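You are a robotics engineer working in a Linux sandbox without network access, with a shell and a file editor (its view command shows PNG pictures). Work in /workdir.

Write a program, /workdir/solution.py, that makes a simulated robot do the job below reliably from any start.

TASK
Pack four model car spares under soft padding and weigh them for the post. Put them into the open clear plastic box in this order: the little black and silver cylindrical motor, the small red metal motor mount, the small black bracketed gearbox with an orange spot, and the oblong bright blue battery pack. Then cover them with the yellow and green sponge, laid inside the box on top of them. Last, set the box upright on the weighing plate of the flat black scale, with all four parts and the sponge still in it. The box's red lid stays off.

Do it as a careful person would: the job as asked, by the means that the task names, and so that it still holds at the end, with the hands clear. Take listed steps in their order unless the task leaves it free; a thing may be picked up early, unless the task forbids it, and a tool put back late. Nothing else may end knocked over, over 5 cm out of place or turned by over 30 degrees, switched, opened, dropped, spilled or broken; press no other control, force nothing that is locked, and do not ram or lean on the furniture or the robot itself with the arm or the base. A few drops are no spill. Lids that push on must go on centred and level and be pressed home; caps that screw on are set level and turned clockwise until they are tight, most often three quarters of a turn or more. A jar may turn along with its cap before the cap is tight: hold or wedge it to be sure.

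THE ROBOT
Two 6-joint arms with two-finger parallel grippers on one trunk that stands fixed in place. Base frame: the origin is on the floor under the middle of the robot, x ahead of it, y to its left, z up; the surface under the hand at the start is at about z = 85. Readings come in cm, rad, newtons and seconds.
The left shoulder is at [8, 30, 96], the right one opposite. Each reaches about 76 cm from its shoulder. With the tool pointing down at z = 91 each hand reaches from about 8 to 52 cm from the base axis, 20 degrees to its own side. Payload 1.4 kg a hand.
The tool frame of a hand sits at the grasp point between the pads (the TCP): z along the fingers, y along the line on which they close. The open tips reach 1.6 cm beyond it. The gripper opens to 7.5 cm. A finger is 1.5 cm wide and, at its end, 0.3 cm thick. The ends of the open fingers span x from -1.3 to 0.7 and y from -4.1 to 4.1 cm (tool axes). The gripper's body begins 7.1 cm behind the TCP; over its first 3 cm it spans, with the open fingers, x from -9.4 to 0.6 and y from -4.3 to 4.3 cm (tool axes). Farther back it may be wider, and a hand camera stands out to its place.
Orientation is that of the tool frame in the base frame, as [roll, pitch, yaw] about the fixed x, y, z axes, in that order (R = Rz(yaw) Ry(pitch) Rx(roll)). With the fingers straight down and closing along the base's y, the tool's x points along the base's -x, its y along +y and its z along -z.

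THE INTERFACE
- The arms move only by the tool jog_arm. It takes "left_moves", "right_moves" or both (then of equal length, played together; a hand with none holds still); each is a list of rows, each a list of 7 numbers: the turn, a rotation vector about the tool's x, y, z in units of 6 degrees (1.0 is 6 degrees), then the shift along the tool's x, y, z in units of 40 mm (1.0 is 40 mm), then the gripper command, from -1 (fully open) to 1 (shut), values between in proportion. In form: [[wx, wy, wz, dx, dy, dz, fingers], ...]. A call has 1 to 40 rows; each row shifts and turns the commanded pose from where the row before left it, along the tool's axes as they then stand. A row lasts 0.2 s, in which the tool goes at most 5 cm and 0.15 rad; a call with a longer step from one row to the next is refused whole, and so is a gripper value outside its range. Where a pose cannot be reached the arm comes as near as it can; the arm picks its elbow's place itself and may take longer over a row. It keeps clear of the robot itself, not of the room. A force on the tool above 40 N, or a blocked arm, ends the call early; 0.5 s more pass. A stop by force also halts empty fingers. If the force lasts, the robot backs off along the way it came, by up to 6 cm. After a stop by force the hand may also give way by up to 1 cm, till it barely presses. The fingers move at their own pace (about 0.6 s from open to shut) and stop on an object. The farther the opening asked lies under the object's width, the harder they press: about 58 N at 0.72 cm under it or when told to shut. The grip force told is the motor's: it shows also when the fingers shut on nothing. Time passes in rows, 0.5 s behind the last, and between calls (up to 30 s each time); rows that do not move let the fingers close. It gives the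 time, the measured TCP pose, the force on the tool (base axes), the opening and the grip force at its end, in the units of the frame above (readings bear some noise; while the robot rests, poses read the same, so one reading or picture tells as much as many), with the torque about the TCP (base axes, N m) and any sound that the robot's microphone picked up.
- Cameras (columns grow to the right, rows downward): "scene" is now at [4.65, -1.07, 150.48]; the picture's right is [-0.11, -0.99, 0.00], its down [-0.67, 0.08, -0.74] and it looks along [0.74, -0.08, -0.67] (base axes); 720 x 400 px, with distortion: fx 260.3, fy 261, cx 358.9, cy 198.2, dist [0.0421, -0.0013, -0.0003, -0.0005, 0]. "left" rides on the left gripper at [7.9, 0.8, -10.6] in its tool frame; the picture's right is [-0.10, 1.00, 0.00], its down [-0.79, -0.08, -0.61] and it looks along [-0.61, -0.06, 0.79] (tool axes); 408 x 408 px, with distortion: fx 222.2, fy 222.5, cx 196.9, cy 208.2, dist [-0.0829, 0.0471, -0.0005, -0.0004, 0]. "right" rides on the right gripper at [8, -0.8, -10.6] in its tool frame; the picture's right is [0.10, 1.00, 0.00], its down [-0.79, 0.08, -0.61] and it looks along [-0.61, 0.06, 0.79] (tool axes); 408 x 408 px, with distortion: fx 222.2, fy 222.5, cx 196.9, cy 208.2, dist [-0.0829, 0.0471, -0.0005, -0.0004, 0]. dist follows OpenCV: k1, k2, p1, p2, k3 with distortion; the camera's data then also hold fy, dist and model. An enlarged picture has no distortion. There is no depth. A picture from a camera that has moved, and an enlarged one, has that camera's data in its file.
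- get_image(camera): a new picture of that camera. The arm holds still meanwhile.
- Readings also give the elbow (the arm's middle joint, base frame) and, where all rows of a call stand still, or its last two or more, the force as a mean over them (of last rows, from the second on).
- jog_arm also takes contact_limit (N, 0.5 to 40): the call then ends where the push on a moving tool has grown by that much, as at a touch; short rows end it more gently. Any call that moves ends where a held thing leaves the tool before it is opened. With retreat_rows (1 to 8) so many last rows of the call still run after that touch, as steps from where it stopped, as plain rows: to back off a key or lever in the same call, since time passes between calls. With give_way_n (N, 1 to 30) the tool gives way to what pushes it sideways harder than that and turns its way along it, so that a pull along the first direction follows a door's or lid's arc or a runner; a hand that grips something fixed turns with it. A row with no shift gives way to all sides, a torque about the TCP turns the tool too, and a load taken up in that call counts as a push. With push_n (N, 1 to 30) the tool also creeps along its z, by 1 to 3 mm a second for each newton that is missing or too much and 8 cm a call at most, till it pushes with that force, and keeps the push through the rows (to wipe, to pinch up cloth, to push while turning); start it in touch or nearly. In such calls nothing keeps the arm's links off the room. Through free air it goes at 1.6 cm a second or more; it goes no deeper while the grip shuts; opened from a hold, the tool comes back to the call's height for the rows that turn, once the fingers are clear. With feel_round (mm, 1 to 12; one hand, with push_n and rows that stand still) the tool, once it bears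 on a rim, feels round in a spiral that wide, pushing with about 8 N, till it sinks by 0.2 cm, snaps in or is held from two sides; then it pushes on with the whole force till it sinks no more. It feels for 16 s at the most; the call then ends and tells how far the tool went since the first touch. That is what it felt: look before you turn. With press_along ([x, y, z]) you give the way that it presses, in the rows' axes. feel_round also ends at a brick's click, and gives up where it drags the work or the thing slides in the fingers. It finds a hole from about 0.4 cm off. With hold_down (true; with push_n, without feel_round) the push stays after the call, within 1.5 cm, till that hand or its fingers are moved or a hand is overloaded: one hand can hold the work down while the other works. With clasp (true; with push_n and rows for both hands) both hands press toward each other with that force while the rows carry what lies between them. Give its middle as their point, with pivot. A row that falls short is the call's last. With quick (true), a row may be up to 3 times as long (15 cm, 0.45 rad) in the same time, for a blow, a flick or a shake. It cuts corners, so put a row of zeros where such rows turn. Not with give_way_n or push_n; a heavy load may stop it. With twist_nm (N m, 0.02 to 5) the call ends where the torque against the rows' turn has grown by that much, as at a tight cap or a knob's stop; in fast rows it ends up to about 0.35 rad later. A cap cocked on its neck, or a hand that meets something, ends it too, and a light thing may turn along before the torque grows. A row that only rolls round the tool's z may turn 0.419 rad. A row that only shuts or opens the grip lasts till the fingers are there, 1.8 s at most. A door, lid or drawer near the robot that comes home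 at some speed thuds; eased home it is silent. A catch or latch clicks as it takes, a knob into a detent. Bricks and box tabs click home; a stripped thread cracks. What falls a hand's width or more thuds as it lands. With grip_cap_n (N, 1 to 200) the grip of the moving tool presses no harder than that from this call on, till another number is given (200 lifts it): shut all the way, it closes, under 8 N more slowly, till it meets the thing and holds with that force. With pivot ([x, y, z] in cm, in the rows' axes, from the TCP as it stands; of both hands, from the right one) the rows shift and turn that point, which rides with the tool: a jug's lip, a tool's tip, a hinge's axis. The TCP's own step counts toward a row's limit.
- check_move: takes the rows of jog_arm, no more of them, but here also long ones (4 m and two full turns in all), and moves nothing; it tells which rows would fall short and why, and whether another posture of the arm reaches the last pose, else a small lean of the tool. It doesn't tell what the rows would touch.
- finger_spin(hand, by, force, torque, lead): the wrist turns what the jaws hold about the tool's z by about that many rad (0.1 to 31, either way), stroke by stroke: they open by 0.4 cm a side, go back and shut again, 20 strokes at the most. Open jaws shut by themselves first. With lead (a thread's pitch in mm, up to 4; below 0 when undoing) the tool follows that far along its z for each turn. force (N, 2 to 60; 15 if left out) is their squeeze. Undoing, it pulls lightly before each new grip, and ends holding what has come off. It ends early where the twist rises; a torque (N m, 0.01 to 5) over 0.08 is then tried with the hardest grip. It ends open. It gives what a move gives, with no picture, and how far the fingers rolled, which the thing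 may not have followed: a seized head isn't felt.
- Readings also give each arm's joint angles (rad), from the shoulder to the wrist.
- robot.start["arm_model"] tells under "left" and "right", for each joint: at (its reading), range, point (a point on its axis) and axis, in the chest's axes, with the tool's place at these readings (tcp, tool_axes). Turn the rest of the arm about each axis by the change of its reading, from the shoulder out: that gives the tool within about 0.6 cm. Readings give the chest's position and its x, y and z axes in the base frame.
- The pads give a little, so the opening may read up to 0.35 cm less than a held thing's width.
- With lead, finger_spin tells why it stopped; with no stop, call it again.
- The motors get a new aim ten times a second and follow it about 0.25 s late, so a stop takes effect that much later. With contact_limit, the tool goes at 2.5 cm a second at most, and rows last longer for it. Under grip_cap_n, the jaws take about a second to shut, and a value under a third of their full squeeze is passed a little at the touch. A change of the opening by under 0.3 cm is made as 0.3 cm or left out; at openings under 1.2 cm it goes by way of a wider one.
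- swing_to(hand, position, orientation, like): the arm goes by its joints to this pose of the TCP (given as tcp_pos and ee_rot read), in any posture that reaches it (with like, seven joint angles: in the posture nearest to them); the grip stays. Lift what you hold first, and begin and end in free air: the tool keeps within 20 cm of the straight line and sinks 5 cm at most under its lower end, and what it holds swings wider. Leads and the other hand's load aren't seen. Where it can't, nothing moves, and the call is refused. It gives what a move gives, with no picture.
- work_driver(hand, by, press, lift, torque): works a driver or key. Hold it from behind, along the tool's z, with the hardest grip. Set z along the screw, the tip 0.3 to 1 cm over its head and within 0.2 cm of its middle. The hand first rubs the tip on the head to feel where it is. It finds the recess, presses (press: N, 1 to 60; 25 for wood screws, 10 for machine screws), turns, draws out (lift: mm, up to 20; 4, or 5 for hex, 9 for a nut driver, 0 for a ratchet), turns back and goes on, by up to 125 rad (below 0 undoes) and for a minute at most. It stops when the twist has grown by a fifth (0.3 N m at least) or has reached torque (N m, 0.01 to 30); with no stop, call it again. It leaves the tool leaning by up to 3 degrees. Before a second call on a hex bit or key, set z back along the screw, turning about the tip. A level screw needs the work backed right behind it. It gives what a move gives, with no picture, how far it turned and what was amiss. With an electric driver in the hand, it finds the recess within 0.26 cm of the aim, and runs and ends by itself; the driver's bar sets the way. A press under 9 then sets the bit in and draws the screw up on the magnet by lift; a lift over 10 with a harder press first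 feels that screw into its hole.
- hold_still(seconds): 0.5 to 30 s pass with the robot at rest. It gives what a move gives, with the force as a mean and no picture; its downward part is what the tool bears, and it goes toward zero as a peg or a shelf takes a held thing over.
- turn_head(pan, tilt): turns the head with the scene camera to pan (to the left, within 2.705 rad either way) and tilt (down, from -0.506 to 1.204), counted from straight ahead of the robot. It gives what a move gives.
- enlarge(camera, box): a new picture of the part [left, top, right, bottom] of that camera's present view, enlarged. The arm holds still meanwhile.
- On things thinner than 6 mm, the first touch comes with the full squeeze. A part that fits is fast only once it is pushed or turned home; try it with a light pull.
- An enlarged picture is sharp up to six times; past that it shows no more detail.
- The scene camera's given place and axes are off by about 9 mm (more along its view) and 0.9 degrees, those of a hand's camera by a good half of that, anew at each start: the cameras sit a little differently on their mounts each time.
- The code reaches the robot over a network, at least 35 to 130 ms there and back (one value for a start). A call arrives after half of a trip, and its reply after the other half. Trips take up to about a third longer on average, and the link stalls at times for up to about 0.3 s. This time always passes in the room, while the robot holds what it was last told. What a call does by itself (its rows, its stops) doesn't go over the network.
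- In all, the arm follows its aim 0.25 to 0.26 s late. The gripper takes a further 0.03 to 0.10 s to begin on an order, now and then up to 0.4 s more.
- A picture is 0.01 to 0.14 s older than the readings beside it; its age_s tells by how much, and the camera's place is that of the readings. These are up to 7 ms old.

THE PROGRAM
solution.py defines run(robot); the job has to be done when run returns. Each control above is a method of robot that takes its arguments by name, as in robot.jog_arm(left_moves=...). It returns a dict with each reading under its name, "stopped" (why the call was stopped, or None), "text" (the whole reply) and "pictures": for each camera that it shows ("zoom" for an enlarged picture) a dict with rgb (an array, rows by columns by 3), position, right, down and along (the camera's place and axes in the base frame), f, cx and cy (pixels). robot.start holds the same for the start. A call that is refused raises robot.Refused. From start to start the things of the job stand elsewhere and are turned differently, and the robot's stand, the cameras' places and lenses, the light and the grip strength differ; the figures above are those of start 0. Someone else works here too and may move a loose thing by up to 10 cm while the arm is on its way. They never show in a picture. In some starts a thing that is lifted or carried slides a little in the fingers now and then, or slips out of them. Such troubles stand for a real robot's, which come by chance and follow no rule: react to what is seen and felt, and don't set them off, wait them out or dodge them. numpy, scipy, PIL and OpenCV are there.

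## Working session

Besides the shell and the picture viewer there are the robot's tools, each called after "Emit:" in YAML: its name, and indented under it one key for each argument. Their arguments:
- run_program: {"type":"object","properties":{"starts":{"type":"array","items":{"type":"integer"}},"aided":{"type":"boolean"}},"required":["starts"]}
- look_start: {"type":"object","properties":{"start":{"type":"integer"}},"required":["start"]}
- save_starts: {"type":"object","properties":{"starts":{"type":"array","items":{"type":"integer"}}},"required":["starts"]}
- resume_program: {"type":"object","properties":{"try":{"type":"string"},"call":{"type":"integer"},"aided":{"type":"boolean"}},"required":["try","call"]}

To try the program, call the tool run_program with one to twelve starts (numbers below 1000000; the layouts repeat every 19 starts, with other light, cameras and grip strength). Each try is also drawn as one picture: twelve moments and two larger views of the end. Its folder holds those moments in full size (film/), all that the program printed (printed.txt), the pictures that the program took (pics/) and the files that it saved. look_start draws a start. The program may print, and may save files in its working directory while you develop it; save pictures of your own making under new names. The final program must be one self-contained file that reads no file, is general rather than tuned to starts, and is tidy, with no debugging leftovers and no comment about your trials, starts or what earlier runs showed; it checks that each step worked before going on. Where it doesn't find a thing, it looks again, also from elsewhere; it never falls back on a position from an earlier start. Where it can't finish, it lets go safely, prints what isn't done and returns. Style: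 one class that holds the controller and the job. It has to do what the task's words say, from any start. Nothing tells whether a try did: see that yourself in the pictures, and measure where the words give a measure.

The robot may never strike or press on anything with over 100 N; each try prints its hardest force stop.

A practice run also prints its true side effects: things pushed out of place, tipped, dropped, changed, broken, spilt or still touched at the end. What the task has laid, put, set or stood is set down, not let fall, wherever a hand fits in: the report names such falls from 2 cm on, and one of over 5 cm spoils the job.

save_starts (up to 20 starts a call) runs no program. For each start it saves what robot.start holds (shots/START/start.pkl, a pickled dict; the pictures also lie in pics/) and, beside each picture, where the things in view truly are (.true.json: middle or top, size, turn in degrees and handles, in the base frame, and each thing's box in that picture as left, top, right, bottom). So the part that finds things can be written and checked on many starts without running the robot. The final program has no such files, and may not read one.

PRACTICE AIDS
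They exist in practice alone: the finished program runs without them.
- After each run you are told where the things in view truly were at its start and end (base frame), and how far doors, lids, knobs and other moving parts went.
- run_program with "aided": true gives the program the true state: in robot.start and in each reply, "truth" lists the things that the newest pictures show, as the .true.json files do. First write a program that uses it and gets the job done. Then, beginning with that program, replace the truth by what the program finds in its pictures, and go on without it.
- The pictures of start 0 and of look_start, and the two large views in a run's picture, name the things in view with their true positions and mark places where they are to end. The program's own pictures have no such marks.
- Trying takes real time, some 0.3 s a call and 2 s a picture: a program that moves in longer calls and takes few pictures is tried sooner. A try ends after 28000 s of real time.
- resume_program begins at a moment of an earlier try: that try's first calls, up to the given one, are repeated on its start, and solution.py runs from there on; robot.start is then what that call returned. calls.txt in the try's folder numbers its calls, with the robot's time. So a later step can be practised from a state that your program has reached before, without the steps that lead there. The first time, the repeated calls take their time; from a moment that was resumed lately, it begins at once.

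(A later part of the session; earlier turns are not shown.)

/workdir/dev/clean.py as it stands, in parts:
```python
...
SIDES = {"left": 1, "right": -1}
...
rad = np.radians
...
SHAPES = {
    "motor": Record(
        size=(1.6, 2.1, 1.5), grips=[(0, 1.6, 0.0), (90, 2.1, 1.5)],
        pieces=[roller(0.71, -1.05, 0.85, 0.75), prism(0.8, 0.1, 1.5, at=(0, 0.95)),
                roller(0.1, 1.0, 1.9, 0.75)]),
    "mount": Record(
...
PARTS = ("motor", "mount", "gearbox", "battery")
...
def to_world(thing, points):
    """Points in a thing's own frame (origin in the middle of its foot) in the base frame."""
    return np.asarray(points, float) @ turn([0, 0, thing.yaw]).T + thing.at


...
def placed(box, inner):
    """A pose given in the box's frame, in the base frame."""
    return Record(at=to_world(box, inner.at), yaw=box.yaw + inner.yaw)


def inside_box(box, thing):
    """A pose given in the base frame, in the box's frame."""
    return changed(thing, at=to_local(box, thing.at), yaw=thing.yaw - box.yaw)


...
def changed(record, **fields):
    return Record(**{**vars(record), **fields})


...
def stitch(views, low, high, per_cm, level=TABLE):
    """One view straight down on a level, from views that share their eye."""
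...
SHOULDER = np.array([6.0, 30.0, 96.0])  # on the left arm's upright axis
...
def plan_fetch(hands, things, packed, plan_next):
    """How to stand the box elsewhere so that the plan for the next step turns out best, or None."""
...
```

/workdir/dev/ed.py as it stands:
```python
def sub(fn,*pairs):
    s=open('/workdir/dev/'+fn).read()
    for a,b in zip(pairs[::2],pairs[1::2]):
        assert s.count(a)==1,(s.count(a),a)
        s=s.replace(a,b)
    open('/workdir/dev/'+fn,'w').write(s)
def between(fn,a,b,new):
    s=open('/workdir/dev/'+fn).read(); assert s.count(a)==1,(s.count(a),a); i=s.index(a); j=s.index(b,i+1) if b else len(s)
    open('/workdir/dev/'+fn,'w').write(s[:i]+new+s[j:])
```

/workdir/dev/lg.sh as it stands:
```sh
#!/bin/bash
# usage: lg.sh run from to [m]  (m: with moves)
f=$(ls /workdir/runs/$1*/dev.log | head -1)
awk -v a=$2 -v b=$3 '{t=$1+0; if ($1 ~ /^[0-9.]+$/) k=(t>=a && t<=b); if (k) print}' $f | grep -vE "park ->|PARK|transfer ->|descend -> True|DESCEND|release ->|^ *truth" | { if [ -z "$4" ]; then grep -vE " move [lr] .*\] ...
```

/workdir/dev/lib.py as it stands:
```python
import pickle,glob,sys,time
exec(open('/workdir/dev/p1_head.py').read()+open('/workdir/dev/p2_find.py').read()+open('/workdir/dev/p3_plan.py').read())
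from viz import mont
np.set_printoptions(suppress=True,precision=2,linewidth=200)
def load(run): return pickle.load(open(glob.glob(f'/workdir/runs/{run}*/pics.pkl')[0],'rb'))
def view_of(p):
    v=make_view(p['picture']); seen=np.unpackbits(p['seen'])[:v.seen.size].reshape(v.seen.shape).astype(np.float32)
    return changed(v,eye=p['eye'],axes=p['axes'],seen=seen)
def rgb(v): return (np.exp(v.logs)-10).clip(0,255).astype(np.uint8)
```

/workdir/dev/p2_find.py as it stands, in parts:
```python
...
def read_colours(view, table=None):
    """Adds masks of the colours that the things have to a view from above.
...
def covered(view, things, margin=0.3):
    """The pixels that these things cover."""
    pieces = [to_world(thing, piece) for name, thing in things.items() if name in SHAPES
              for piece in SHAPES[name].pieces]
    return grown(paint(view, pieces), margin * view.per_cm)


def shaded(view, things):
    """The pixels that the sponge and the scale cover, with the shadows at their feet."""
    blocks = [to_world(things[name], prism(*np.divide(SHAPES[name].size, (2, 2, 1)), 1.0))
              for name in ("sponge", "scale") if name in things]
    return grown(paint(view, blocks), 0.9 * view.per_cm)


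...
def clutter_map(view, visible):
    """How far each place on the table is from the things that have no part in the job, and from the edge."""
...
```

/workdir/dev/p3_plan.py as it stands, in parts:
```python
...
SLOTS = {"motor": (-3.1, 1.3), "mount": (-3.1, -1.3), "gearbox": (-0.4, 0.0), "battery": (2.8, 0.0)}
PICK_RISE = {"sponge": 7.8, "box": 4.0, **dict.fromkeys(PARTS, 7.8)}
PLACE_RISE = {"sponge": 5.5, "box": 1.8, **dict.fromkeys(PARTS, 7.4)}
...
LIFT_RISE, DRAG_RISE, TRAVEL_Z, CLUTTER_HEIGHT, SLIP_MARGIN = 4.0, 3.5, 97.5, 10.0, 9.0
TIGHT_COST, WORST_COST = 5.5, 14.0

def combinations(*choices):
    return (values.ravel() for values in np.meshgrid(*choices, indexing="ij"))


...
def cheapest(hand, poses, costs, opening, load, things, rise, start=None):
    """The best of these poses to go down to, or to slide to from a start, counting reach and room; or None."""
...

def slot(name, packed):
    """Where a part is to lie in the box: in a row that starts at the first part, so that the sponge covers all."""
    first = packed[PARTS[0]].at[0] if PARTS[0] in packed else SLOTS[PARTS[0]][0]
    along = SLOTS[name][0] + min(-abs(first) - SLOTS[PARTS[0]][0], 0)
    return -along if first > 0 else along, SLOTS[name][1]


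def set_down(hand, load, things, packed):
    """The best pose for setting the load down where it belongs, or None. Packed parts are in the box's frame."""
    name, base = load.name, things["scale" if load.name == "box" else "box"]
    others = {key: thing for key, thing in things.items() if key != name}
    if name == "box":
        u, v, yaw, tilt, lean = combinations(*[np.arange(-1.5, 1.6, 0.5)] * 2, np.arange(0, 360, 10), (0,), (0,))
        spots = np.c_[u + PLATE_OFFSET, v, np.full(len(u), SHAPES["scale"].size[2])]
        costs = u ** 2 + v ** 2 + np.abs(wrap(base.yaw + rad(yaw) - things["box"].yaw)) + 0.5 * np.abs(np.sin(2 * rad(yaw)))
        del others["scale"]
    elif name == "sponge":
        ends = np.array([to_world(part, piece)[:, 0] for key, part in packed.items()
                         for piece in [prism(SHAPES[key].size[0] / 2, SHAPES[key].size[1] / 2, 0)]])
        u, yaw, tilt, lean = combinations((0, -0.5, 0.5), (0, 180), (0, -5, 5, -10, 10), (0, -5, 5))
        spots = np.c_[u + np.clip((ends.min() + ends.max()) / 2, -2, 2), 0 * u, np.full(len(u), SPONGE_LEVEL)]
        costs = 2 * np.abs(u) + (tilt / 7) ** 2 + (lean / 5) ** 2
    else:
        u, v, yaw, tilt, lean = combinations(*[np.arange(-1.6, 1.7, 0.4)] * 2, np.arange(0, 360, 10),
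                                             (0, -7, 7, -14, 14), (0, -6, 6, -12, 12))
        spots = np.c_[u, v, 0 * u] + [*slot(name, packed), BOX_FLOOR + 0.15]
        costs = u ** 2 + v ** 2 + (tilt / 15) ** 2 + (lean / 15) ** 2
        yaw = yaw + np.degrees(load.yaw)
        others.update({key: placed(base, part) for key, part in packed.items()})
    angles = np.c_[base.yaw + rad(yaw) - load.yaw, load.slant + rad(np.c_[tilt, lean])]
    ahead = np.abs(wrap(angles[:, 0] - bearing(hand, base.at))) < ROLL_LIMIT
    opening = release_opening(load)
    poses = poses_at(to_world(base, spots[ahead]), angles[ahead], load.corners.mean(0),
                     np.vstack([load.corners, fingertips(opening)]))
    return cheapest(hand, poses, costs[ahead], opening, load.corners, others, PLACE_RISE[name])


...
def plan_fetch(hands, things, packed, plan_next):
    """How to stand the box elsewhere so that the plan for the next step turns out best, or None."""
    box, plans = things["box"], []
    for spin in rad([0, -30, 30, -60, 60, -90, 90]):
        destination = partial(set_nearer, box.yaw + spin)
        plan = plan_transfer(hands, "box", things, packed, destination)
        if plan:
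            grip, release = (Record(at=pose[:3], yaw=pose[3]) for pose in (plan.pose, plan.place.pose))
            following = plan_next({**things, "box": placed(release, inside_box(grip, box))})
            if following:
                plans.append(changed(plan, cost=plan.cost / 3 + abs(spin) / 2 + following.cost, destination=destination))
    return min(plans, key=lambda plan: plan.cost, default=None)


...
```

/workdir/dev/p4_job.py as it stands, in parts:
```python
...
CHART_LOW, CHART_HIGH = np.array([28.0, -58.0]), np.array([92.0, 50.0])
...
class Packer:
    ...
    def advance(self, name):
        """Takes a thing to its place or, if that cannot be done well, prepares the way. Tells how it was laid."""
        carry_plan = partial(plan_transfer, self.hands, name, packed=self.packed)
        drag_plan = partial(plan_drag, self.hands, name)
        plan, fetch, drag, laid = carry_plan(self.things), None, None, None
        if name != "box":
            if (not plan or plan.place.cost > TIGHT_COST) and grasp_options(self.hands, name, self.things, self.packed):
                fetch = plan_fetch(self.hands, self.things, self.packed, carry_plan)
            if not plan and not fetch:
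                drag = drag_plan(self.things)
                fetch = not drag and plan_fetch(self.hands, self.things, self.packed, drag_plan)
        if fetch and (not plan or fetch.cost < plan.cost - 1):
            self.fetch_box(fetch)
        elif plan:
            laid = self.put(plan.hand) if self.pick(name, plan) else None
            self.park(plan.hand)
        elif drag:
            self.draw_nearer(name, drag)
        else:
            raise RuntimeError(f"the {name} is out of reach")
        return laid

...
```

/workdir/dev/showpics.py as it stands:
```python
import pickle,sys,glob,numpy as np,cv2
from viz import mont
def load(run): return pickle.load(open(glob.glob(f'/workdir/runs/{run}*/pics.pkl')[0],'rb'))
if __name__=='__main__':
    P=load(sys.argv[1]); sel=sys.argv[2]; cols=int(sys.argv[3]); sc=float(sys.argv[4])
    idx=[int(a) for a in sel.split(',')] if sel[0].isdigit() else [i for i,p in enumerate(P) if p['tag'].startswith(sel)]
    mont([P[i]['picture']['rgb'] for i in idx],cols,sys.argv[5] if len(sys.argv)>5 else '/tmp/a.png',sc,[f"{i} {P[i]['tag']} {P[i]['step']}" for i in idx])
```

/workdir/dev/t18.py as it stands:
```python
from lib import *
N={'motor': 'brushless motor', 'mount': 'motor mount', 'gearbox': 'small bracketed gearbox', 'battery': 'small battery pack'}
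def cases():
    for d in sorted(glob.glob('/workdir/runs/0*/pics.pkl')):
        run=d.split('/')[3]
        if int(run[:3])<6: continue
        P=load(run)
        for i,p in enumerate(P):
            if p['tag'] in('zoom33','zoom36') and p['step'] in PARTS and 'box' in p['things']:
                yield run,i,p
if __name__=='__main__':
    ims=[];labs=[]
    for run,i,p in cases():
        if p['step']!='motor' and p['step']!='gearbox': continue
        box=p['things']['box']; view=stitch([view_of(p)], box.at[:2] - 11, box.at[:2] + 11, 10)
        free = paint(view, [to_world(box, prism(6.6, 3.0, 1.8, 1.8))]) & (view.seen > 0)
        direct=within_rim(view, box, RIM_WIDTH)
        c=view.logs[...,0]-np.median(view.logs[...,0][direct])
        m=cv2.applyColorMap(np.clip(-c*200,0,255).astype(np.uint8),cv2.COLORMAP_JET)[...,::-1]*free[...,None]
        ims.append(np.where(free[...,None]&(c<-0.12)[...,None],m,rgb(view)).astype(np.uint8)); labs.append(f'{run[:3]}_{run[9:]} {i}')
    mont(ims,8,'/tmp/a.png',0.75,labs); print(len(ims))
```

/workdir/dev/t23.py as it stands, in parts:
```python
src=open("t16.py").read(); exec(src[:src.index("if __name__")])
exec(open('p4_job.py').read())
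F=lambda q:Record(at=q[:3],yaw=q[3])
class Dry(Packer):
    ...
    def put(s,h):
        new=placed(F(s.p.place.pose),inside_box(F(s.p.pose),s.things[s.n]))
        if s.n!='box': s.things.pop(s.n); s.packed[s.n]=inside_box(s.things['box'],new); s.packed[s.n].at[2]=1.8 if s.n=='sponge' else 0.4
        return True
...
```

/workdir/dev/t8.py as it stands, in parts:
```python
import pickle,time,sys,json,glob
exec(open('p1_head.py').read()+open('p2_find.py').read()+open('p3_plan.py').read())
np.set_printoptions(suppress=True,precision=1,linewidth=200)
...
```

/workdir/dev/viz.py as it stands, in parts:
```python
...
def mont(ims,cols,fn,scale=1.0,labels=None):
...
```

```bash
cd /workdir/dev; python - <<'E'
from ed import *
sub('t23.py',"s.packed[s.n].at[2]=1.8 if s.n=='sponge' else 0.4","s.packed[s.n].at[2]=1.8 if s.n=='sponge' else 0.4; s.out[-1]+='@%.1f'%s.packed[s.n].at[0]")
E
(OMP_NUM_THREADS=1 python t23.py 0 1 2 3 4 5 6 7 8 9 10 > /tmp/d1.txt & OMP_NUM_THREADS=1 python t23.py 11 12 13 14 15 16 17 18 > /tmp/d2.txt; wait); cat /tmp/d1.txt /tmp/d2.txt; sed -n 1,25p t16.py
```

```text
0 motL0.0/0.0>5@-3.1 mouL0.2/0.2@-3.1 geaL1.9/1.2@-0.0 batL1.9/1.2@3.4 spoR2.7/2.2@0.4 boxR0.2/0.1 28s
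1 motL0.0/0.0>6@-3.1 mouL6.6/5.0>3@-2.7 geaL2.4/1.4>1@0.3 batL1.9/1.2>5@3.4 spoR6.9/3.6@0.7 boxL0.8/0.0 34s
2 motL0.0/0.0>1@-3.1 mouL1.4/1.3>3@-2.8 geaL1.6/0.6>1@-0.0 batL1.4/1.3@3.5 spoR2.2/2.2@0.4 boxR0.1/0.0 28s
3 motL0.0/0.0>5@-3.1 mouR0.9/0.9>2@-2.7 geaL1.1/0.7>1@0.0 batL1.0/0.9>4@3.0 spoR2.2/2.2@0.0 boxR0.1/0.0 15s
4 motL0.0/0.0>7@-3.1 mouL1.4/1.3>4@-2.8 geaL0.9/0.6@0.0 batL1.4/1.3>4@3.5 spoR2.3/2.2@0.4 boxR0.1/0.0 20s
5 motL0.0/0.0>3@-3.1 mouL1.5/1.5@-3.1 geaL1.1/0.5>2@-0.0 batL4.4/3.9@3.7 spoR2.2/2.2@0.8 boxR0.1/0.0 38s
6 motL0.0/0.0@-3.1 mouL1.4/1.3@-2.8 geaL0.9/0.6@0.0 batL1.4/1.3>4@3.5 spoR2.2/2.2@0.4 boxR0.1/0.0 27s
7 motR0.0/0.0>6@-3.1 mouR2.1/1.2@-2.5 geaL2.3/1.6>2@-0.1 batL1.3/1.3>1@2.9 spoR2.2/2.2>1@-0.1 boxR0.1/0.1 28s
8 motL0.0/0.0>1@-3.1 mouL1.8/1.8@-2.9 geaL0.7/0.7>6@-0.1 batL2.2/1.5>2@3.3 spoR2.2/2.2>7@0.4 boxR0.0/0.0 31s
9 motL0.3/0.2@-2.7 mouR2.2/1.6>4@-2.5 geaL2.7/2.3>4@0.3 batL2.6/2.6>3@3.3 spoR2.2/2.2@0.3 boxR0.0/0.0 37s
10 motL1.4/1.4>3@-2.3 mouL3.1/2.9@-2.5 geaL3.5/3.1@-0.2 batL3.1/3.1>4@3.4 DRAG5.4(63,-13,156) spoR7.6/5.2>3@0.9 boxR1.2/0.1 41s
11 motL0.0/0.0>3@-3.1 mouL1.4/1.3>2@-2.8 geaL1.9/1.3>2@-0.0 batL1.2/1.1@3.0 spoR2.2/2.2@0.0 boxR0.1/0.0 19s
12 motL0.0/0.0>4@-3.1 mouL1.4/1.3>2@-2.8 geaL0.5/0.5>3@-0.0 batL1.3/1.2>4@3.0 spoR2.2/2.2@0.0 boxR0.1/0.0 20s
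13 motL0.2/0.2>6@-2.7 mouL4.2/3.6>3@-2.5 geaL3.4/2.0>3@0.3 batL2.0/2.0@3.3 spoR2.3/2.2@0.3 boxR0.1/0.1 39s
14 motL3.2/3.1>1@-2.3 FETCH0.9(42,2,-43) mouL0.3/0.3>2@-2.9 geaL1.7/1.3@0.4 batL1.8/1.8@3.5 DRAG5.6(63,-19,69) FETCH7.5(43,3,-23) spoR6.6/3.8>1@0.8 boxR1.2/0.4 144s
15 motL0.0/0.0>3@-3.1 mouL1.7/1.2@-3.1 geaL0.5/0.5@-0.0 batL1.3/1.2>4@3.0 spoR2.2/2.2@-0.1 boxR0.1/0.0 27s
16 motL0.3/0.3@-2.8 mouR5.3/3.4>2@-3.0 geaL1.2/1.2@-0.2 batL1.8/1.8>5@2.9 spoR2.2/2.2@-0.2 boxR0.2/0.2 45s
17 motL0.0/0.0@-3.1 mouL2.0/1.4@-3.1 geaL1.2/1.0>1@0.0 batL1.1/1.1>3@2.9 spoR2.2/2.2@-0.1 boxR0.1/0.0 28s
18 motL0.1/0.0@-3.1 mouL1.4/1.3>4@-2.8 geaL0.9/0.6@-0.0 batL1.4/1.3>1@3.5 spoR2.2/2.2@0.4 boxR0.1/0.0 22s
src=open("t8.py").read(); exec(src[:src.index('for n in ([int')])
def world(n):
    th=layout(n); st=pickle.load(open(f'../shots/{n}/start.pkl','rb')); v=read_colours(stitch([make_view(st['pictures']['scene'])],np.array([28.,-58]),np.array([92.,50]),8))
    th['clutter']=clutter_map(v,v.known&False); return th
def fetch(th,packed):
    t0=time.time(); p=plan_transfer(hands,'box',th,packed,set_nearer)
    if not p: print('  nofetch'); return
    f=lambda q:Record(at=q[:3],yaw=q[3]); th['box']=placed(f(p.place.pose),inside_box(f(p.pose),th['box'])); print('  fetch %.1fs'%(time.time()-t0),p.cost,th['box'].at,np.degrees(th['box'].yaw))
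if __name__=='__main__':
  hands[1].twist=rad([-3.2,0.5,-2.3]); hands[1].shift=np.array([.25,.47,.7])
  for n,pre in ((10,0),(14,0),(10,1),(14,1)):
    th=world(n); print(n,pre)
    packed={k:Record(at=np.r_[SLOTS[k],.4],yaw=0) for k in PARTS}
    for k in PARTS: th.pop(k)
    if pre: fetch(th,packed)
    for i in range(4):
        p=plan_transfer(hands,'sponge',th,packed)
        if p: print('  transfer',p.cost,np.degrees(p.pose[3:]),np.degrees(p.place.pose[3:])); break
        print('  grasps',len(grasp_options(hands,'sponge',th,packed)))
        t0=time.time(); p=plan_drag(hands,'sponge',th)
        if not p: print('none'); break
        s=th['sponge']; f=lambda q:Record(at=q[:3],yaw=q[3]); th['sponge']=placed(f(p.end),inside_box(f(p.pose),s))
        print('  drag %.1fs'%(time.time()-t0),p.cost,p.pose[:3],np.degrees(p.pose[3:]),p.end[:3],np.degrees(p.end[3:]),th['sponge'].at,np.degrees(th['sponge'].yaw))
```

```bash
cd /workdir/dev; python - <<'E'
from lib import *
P=load('020_start90')
for i in range(41,len(P)):
    p=P[i]; t=p['truth']; print(i,p['tag'],p['time'],t['sponge']['centre'],t['sponge']['top_z'],t['food box']['centre'],t['food box'].get('yaw'),t['small battery pack']['centre'])
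E
python showpics.py 020_start90 42,47,52,53,56,57 3 0.8; W=200 ./lg.sh 020_start90 595 625 m | grep -v "register\|bias\|viewp"
```

```text
41 zoom100 579.0 [45.9, 5.9, 89.2] 92.3 [45.9, 6.0, 88.0] -76.0 [44.9, 3.7, 86.6]
42 zoom36 579.0 [45.9, 5.9, 89.2] 92.3 [45.9, 6.0, 88.0] -76.0 [44.9, 3.7, 86.6]
43 lookl 586.1 [45.9, 5.9, 89.2] 92.3 [45.9, 6.0, 88.0] -76.0 [44.9, 3.7, 86.6]
44 lookl 589.3 [45.9, 5.9, 89.2] 92.3 [45.9, 6.0, 88.0] -76.0 [44.9, 3.7, 86.6]
45 zoom60 603.4 [65.0, 2.7, 92.9] 95.9 [65.1, 2.9, 91.8] -77.0 [64.1, 0.6, 90.3]
46 zoom100 620.9 [66.5, 2.9, 90.9] 93.9 [66.4, 2.9, 89.8] -77.0 [65.4, 0.6, 88.3]
47 zoom36 620.9 [66.5, 2.9, 90.9] 93.9 [66.4, 2.9, 89.8] -77.0 [65.4, 0.6, 88.3]
48 lookl 633.2 [66.5, 2.9, 90.9] 93.9 [66.4, 2.9, 89.8] -77.0 [65.4, 0.6, 88.3]
49 zoom100 640.9 [66.5, 2.9, 90.9] 93.9 [66.4, 2.9, 89.8] -77.0 [65.4, 0.6, 88.3]
50 zoom36 640.9 [66.5, 2.9, 90.9] 93.9 [66.4, 2.9, 89.8] -77.0 [65.4, 0.6, 88.3]
51 lookl 652.3 [66.5, 2.9, 90.9] 93.9 [66.4, 2.9, 89.8] -77.0 [65.4, 0.6, 88.3]
52 zoom100 673.4 [55.4, -2.6, 89.8] 92.7 [55.4, -2.3, 89.3] -60.0 [55.6, -4.5, 87.1]
53 zoom36 673.4 [55.4, -2.6, 89.8] 92.7 [55.4, -2.3, 89.3] -60.0 [55.6, -4.5, 87.1]
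54 lookl 681.8 [55.4, -2.6, 89.8] 92.7 [55.4, -2.3, 89.3] -60.0 [55.6, -4.5, 87.1]
55 zoom100 706.9 [55.3, -3.9, 88.5] 90.5 [54.6, -3.5, 88.0] -45.0 [55.3, -6.0, 85.9]
56 zoom36 706.9 [55.3, -3.9, 88.5] 90.5 [54.6, -3.5, 88.0] -45.0 [55.3, -6.0, 85.9]
57 lookr 714.7 [55.3, -3.9, 88.5] 90.5 [54.6, -3.5, 88.0] -45.0 [55.3, -6.0, 85.9]
58 lookr 717.6 [55.3, -3.9, 88.5] 90.5 [54.6, -3.5, 88.0] -45.0 [55.3, -6.0, 85.9]
59 zoom60 733.1 [65.3, 1.5, 92.1] 94.5 [65.0, 2.4, 91.8] -52.0 [65.3, 0.0, 89.3]
60 zoom100 754.4 [66.8, 2.3, 90.3] 92.2 [66.3, 3.2, 89.8] -49.0 [66.7, 0.5, 87.7]
 595.6 fingers 0.0 {'grip_cap_n': 200.0} -> w0.68 grip 58.1 pose [43.88 13.25 90.19 | 20 50 -8] F [-2. 1. 2.] 
 595.6 lift_off -> [42.06 12.94 94.19 | 20 50 -8]
 596.9 move l [44.10 13.16 92.20 | 22 52 -11] err [-0.57 0.36 -1.62] [-3.8 -2.2 4.1] w0.68 F [ 4. -3. -1.] 
 598.2 move l [42.06 12.94 94.19 | 20 50 -8] err [-0.42 0.27 -0.44] [-1.1 -0.7 1.2] w0.68 F [ 1. 1. -4.] 
 598.2 pick -> True
 598.2 PUT left
 598.2 AIM_AT_SCALE left
 602.4 move l [63.35 10.10 93.79 | 380 50 -8] err [-0.05 -0.01 1.84] [ 1.7 1.1 -1.8] w0.68 F [-9. 3. -4.] 
 603.4 move l [63.35 10.10 93.79 | 380 50 -8] err [ 0.04 -0.01 0.39] [ 0.5 -0.1 -0.4] w0.68 F [ 4. -3. 1.] 
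 603.4 pic 45 zoom60
 603.4 aim_at_scale -> [64.17 10.26 91.99 | 380 50 -8]
 605.1 move l [64.26 10.27 91.79 | 380 50 -8] err [ 0.18 -0.05 0.42] [ 0.5 0.1 -0.5] w0.68 F [-7. 2. -1.] 
 605.9 move l [64.26 10.27 91.79 | 380 50 -8] err [ 0.24 -0.09 0.44] [ 0.6 0.4 -0.9] w0.68 F [ 1. -2. 2.] 
 606.6 move l [64.26 10.27 91.79 | 380 50 -8] err [ 0.35 -0.11 0.4 ] [ 0.8 0.7 -1.1] w0.68 F [ 1. -1. 2.] 
 606.6 RELEASE left [64.17 10.26 91.99 | 380 50 -8]
 608.2 fingers 2.0 {} -> w1.97 grip 0.0 pose [64.75 10.11 92.20 | 21 51 -9] F [ 0. -1. 2.] 
 609.4 move l [64.84 10.08 94.20 | 23 52 -11] err [-0.14 0.09 -2.05] [-1.4 -1.2 1.7] w1.97 F [ 2. -1. -2.] 
 610.5 move l [64.79 10.14 94.15 | 23 53 -11] err [ 0. -0.11 0.2 ] [ 0. -0. -0.1] w1.97 F [ 4. -2. -1.] 
 611.7 move l [62.12 9.87 96.49 | 380 50 -8] err [0.26 0.27 0.37] [ 0.6 0.7 -1.1] w1.97 F [ 7. -2. 0.] 
 613.9 fingers 7.5 {} -> w7.45 grip 0.1 pose [62.40 10.21 96.84 | 21 51 -8] F [-1. 1. 0.] 
 613.9 put -> (7.86,19.56,2.0 y361 s0.00)
 614.7 move l [62.40 10.21 97.50 | 21 51 -8] err [-0.17 -0.02 0. ] [-0. -0. 0.3] w7.45 F [ 7. -3. 0.] 
 620.9 move l [22.00 55.00 101.00 | 57 10 0] err [-0.06 -0.08 0.05] [ 0.2 0.4 -0.3] w7.45 F [2. 4. 2.] 
 620.9 pic 46 zoom100
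 620.9 fit_box 1.50 -> (45.88,5.14 y-84 s0.10)
 620.9 fit_box 32 -> (68.38,3.00 y-77 s0.50)
 620.9 fit_box 1.00 -> (66.22,2.93,86.8 y-76 s0.42)
 620.9 find_scale -> (67.88,4.16 y45 s0.95)
 620.9 survey box:(66.22,2.93,86.8 y-76 s0.42) scale:(67.88,4.16 y45 s0.95) 
 620.9 IS_PLACED box (7.86,19.56,2.0 y361 s0.00)
 620.9 is_placed -> True
 620.9 TRANSFER sponge
 620.9 IS_PLACED sponge None
 620.9 pic 47 zoom36
 620.9 find_cover -> (0.17,3.15,1.8 y2 s0.80)
 620.9 find_cover -> (-0.29,-0.34,4.8 y2 s0.82)
 620.9 is_placed -> False
 620.9 plan_transfer sponge -> None
 620.9 plan_drag sponge -> <cost 6.3 [66.21 4.02 95.78 | -24 58 0] left>
 620.9 DRAW_NEARER sponge <cost 6.3 [66.21 4.02 95.78 | -24 58 0] left>
 620.9 INSPECT left sponge [64.59 4.74 99.28 | -24 58 0]
```

View /tmp/a.png

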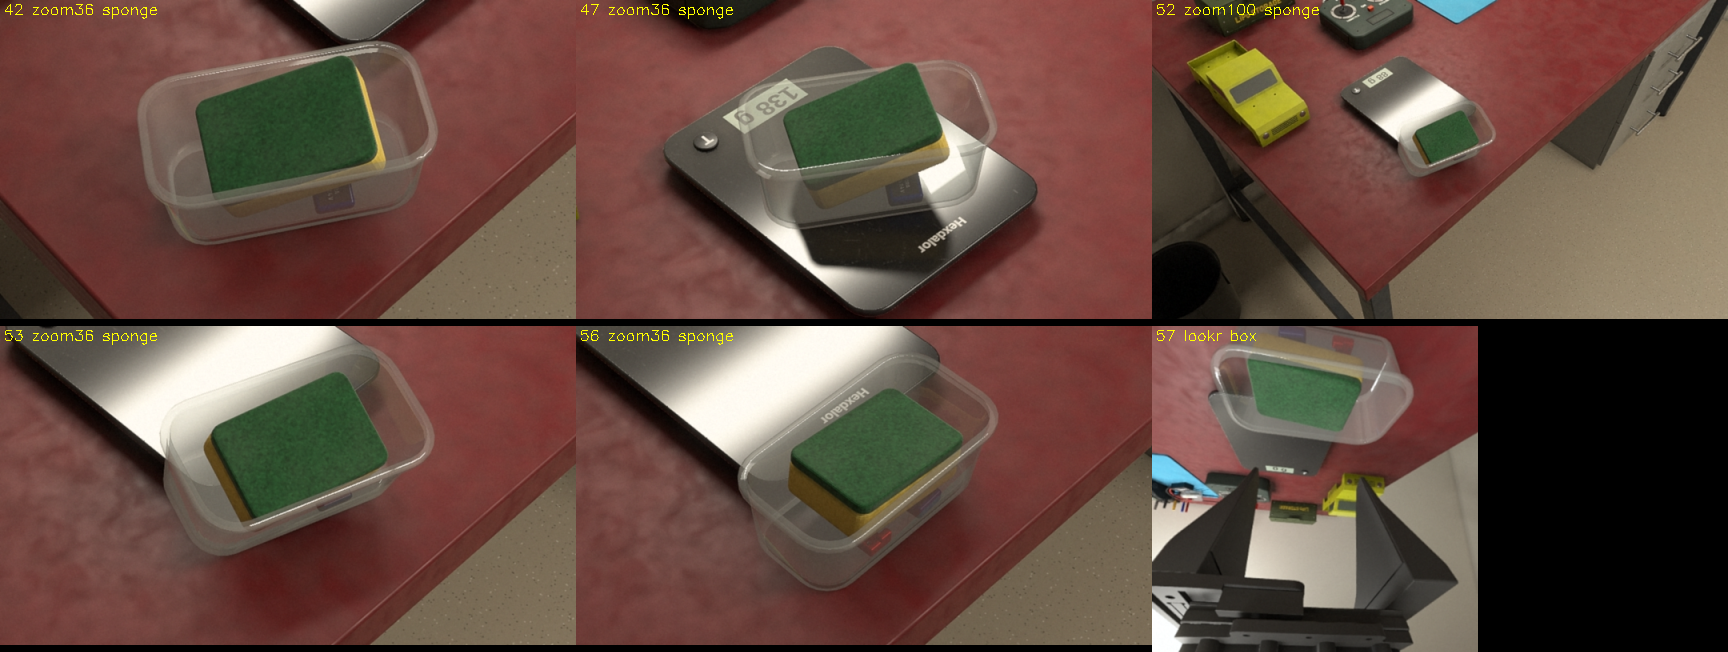

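```bash
cd /workdir/dev; grep -h "find_packed" ../runs/020_start90/dev.log; python - <<'E'
from lib import *
P=load('020_start90')
for i in (23,27,29): 
    print(i,P[i]['tag'],P[i]['step'],{k:(v.at,np.degrees(v.yaw).round()) for k,v in P[i]['packed'].items()})
E
W=220 ./lg.sh 020_start90 340 360 m | grep -v "register\|bias\|viewp"; cat t19.py
```

```text
  99.1     find_packed motor -> (-1.47,1.47,0.4 y97 s0.60) 0.1s
 162.9     find_packed mount -> (-2.15,-0.47,0.4 y-88 s0.82) 0.1s
 221.2     find_packed gearbox -> (2.03,0.32,0.4 y69 s0.83) 0.1s
 369.3     find_packed battery -> None 0.1s
23 lookr battery {'motor': (array([-1.47,  1.47,  0.4 ]), np.float64(97.0)), 'mount': (array([-2.15, -0.47,  0.4 ]), np.float64(-88.0)), 'gearbox': (array([2.03, 0.32, 0.4 ]), np.float64(69.0))}
27 lookl battery {'motor': (array([-1.47,  1.47,  0.4 ]), np.float64(97.0)), 'mount': (array([-2.15, -0.47,  0.4 ]), np.float64(-88.0)), 'gearbox': (array([2.03, 0.32, 0.4 ]), np.float64(69.0))}
29 zoom100 battery {'motor': (array([-1.47,  1.47,  0.4 ]), np.float64(97.0)), 'mount': (array([-2.15, -0.47,  0.4 ]), np.float64(-88.0)), 'gearbox': (array([2.03, 0.32, 0.4 ]), np.float64(69.0))}
 340.4 fingers 0.0 {'grip_cap_n': 25.0} -> w2.24 grip 21.8 pose [48.01 16.05 86.53 | 13 10 0] F [-2. -1. -0.] 
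 340.4 lift_off -> [48.01 16.05 90.53 | 13 10 0]
 341.6 move l [48.37 15.93 88.54 | 13 12 -1] err [-0.26 0.07 -1.17] [-0.3 -1.4 0.9] w2.24 F [ 2. -1. -2.] 
 342.6 move l [48.01 16.05 90.53 | 13 10 0] err [ 0.06 -0.02 0.11] [-0. 0.5 -0.2] w2.24 F [ 1. 0. -2.] 
 342.6 pick -> True
 342.6 PUT left
 342.6 AIM_AT_BOX left
 346.7 move l [48.07 16.03 94.97 | 13 10 -0] err [0.09 0.09 0.31] [ 0.1 0.5 -0.3] w2.24 F [-9. 2. -3.] 
 349.1 move l [43.35 2.00 94.97 | 43 24 -6] err [0.04 0.2 0.53] [ 0.2 -0.1 -0.5] w2.24 F [-5. 5. -3.] 
 349.1 pic 28 looklH
 349.1 fit_box 2.50 -> (44.64,4.79 y-47 s0.42)
 349.1 refit box OK
 350.2 move l [43.49 1.71 95.18 | 43 24 -6] err [-0.02 0.03 0.09] [ 0.2 0.2 -0.2] w2.24 F [-3. 3. -1.] 
 350.2 aim_at_box -> [45.09 2.60 87.57 | 43 24 -6]
 352.8 move l [44.44 2.24 90.57 | 43 24 -6] err [-0.08 -0.6 1.9 ] [-0.2 -0. -0.8] w2.24 F [ 2. -5. 9.] 
 354.1 move l [44.44 2.24 90.57 | 43 24 -6] err [ 0.06 -0.54 1.49] [ 0.5 0.1 -2.7] w2.24 F [-4. 1. 11.] 
 355.3 move l [44.44 2.24 90.57 | 43 24 -6] err [ 0.19 -0.5 1.37] [ 0.7 0.2 -2.4] w2.24 F [-7. 2. 14.] 
 356.6 move l [44.79 2.44 88.97 | 43 24 -6] err [-0.01 0.29 -0.78] [ 0.3 -0.5 1.2] w2.24 F [1. 0. 0.] stopped in row 3 (left hand): the force on the tool changed by as much as was asked; the commanded pose now lies on th
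 356.6 descend -> False
 356.6 RELEASE left [45.09 2.60 87.57 | 43 24 -6]
 358.2 fingers 2.9 {} -> w2.92 grip 0.1 pose [44.75 2.74 88.20 | 44 23 -5] F [-3. 2. -0.] 
 359.4 move l [44.98 2.57 90.20 | 45 24 -7] err [-0.01 0.05 -0.66] [-0.2 -0.2 0.7] w2.92 F [ 5. -5. 1.] 
from t18 import *
fm=lambda r:'None' if r is None else '(%.1f,%.1f s%.2f)'%(*r.at[:2],r.score)
last=None
for run,i,p in cases():
    box=p['things']['box']; name=p['step']
    others={**{k:t for k,t in p['things'].items() if k in PARTS and k!=name},**{k:placed(box,t) for k,t in p['packed'].items() if k!=name}}
    r=find_packed([view_of(p)],box,name,others); t=p['truth'].get(N[name]); tr='-'
    if t:
        l=to_local(box,np.array(t['centre'])); tr='(%.1f,%.1f)'%tuple(l[:2]) if abs(l[0])<7 and abs(l[1])<4 else 'out'
        if r is not None and tr!='out' and np.linalg.norm(l[:2]-r.at[:2])<1.0: tr='ok'
    if run!=last: print('\n'+run,end=' ')
    last=run; print(name[:3],fm(r),tr,end=' | ')
```

```bash
cd /workdir/dev; python - <<'E'
from ed import *
between('p3_plan.py','def slot(name, packed):','def set_down(','''def slot(name, packed):
    """The free place in the box that is nearest to the part's own, and that the sponge can cover with the others."""
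    spots = np.c_[tuple(combinations(np.arange(-3.9, 4, 0.1), (-1.3, 0, 1.3)))]
    costs = np.linalg.norm(spots - SLOTS[name], axis=1)
    for key, part in packed.items():
        apart = np.abs(spots - part.at[:2])
        overlap = (np.add(HALF_SLOT[name], HALF_SLOT[key]) - apart).min(1)
        costs += 8 * np.maximum(overlap, 0) + 4 * np.maximum(apart[:, 0] - 7.0, 0)
    return spots[costs.argmin()]


''')
sub('p3_plan.py','''PICK_RISE = {''','''HALF_SLOT = {"motor": (0.9, 1.1), "mount": (0.8, 0.9), "gearbox": (1.2, 1.2), "battery": (1.2, 1.9)}
PICK_RISE = {''',
'''        others.update({key: placed(base, part) for key, part in packed.items()})
''','',
'''    return cheapest(hand, poses, costs[ahead], opening, load.corners, others, PLACE_RISE[name])
''','''    if name in PARTS:  # beside the other parts, with its whole underside; on top of them only as a last resort
        neighbours = {key: placed(base, part) for key, part in packed.items()}
        beneath = np.vstack([load.corners, 2 * load.corners[::2] - load.corners[1::2]])
        best = cheapest(hand, poses, costs[ahead], opening, beneath, {**others, **neighbours}, PLACE_RISE[name])
        if best:
            return best
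        costs += 10
    return cheapest(hand, poses, costs[ahead], opening, load.corners, others, PLACE_RISE[name])
''',
'TIGHT_COST, WORST_COST = 5.5, 14.0','TIGHT_COST, WORST_COST = {"motor": 2.0, "mount": 3.8, "gearbox": 3.8, "battery": 5.0, "sponge": 5.5}, 14.0',
'''    """How to stand the box elsewhere so that the plan for the next step turns out best, or None."""
    box, plans = things["box"], []
''','''    """How to stand the box elsewhere so that the plan for the next step turns out best, or None.

    The effort is shared among the parts that are still to be packed."""
    box, plans, shares = things["box"], [], max(len(PARTS) - len(packed), 1)
''',
'''                plans.append(changed(plan, cost=plan.cost / 3 + abs(spin) / 2 + following.cost, destination=destination))
''','''                effort = 1 + plan.cost / 3 + abs(spin) / 2
                plans.append(changed(plan, cost=effort / shares + following.cost, destination=destination))
''')
sub('p4_job.py','plan.place.cost > TIGHT_COST)','plan.place.cost > TIGHT_COST[name])','fetch.cost < plan.cost - 1)','fetch.cost < plan.cost)')
E
(OMP_NUM_THREADS=1 python t23.py 14 1 5 9 0 > /tmp/d1.txt & OMP_NUM_THREADS=1 python t23.py 10 13 16 7 8 > /tmp/d2.txt; wait); cat /tmp/d1.txt /tmp/d2.txt
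```

```text
14 FETCH0.6(42,2,-43) motL0.2/0.2>1@-3.1 mouL0.6/0.6>2@-2.9 geaL0.8/0.6@-0.1 batL0.8/0.8@3.1 DRAG5.6(63,-19,69) FETCH8.5(43,3,-23) spoR6.6/3.8>1@0.4 boxR1.2/0.4 111s
1 motL0.0/0.0>6@-3.1 FETCH1.7(40,0,-29) mouL0.8/0.4>1@-3.1 geaL1.7/1.2@0.1 batL1.9/1.2>5@3.0 spoR6.0/3.5@0.5 boxL2.2/1.4 112s
5 motL0.0/0.0>3@-3.1 mouL1.5/1.5@-3.1 geaL1.1/0.5>2@0.0 batL4.4/3.9@3.7 spoR2.2/2.2@0.8 boxR0.1/0.0 41s
9 motL0.3/0.2@-2.7 mouR2.2/1.6>4@-2.5 geaL2.7/2.3>4@0.3 batL2.6/2.6>3@3.3 spoR2.2/2.2@0.3 boxR0.0/0.0 40s
0 motL0.0/0.0>5@-3.1 mouL0.3/0.3@-3.1 geaL1.9/1.2@-0.0 batL2.0/1.2@3.5 spoR2.7/2.2@0.3 boxR0.2/0.1 33s
10 motL1.4/1.4>3@-2.3 mouL3.1/2.9@-2.5 geaL3.0/2.7@0.1 batL3.6/3.6>4@3.4 DRAG5.4(63,-13,156) spoR7.6/5.2>3@0.9 boxR1.2/0.1 46s
13 motL0.2/0.2>6@-2.7 mouL4.2/3.6>3@-2.5 geaL3.4/2.0>3@0.3 batL2.2/2.2@3.3 spoR2.3/2.2@0.3 boxR0.1/0.1 44s
16 motL0.3/0.3@-2.8 mouR5.3/3.4>2@-3.0 geaL1.2/1.2@-0.2 batL1.8/1.8>5@2.9 spoR2.2/2.2@-0.2 boxR0.2/0.2 47s
7 motR0.0/0.0>6@-3.1 mouR2.1/1.2@-2.5 geaL2.3/1.6>2@-0.1 batL1.3/1.3>1@2.9 spoR2.2/2.2>1@-0.1 boxR0.1/0.1 31s
8 motL0.0/0.0>1@-3.1 mouL2.1/2.1@-3.3 geaL0.3/0.3>6@-0.1 batL2.2/1.5>2@3.3 spoR2.2/2.2>7@0.4 boxR0.0/0.0 33s
```

```bash
cd /workdir/dev; cat > t28.py <<'E'
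from lib import *
exec(open('p4_job.py').read())
ims=[]
for run in sys.argv[1:]:
    P=load(run); p=P[6]; nxt=[q for q in P[7:] if q['tag']!='zoom25'][0]; th=dict(nxt['things'])
    view=read_colours(stitch([view_of(p)],CHART_LOW,CHART_HIGH,8),p['table'])
    visible = view.known & ~(covered(view, th,1.0) | shaded(view, th))
    th['clutter']=clutter_map(view,visible)
    hands=[Record(name=n,side=s,shoulder=SHOULDER*[1,s,1],shift=np.zeros(3),twist=rad([-2,.5,1]),load=None) for n,s in SIDES.items()]
    f=plan_fetch(hands,th,{},partial(plan_transfer,hands,'motor',packed={}))
    F=lambda q:Record(at=q[:3],yaw=q[3]); b=placed(F(f.place.pose),inside_box(F(f.pose),th['box'])); b.at[2]=85
    print(run,f.cost,f.place.cost,b.at,np.degrees(b.yaw))
    im=rgb(view).copy(); px=lambda q:((q[:,:2]-CHART_LOW)*8).astype(np.int32)
    cv2.polylines(im,[px(p['table'])],True,(0,255,0)); cv2.polylines(im,[px(to_world(b,SHAPES['box'].pieces[0][:20]))],True,(255,255,0)); cv2.polylines(im,[px(to_world(b,SHAPES['box'].pieces[0][20:]))],True,(0,255,255))
    ims.append(im[250:750,:400])
mont(ims,3,'/tmp/a.png',1.5,sys.argv[1:])
E
python t28.py 020_start90 016_start67 020_start39
```

```text
020_start90 0.5902777910232544 4.083333492279053 [40.  0. 85.] -52.999999999999986
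016_start67 0.739060971306375 5.083333492279053 [40. -3. 85.] -77.99999999999996
020_start39 0.5902777910232544 4.083333492279053 [40. -0. 85.] -89.00000000000001
```

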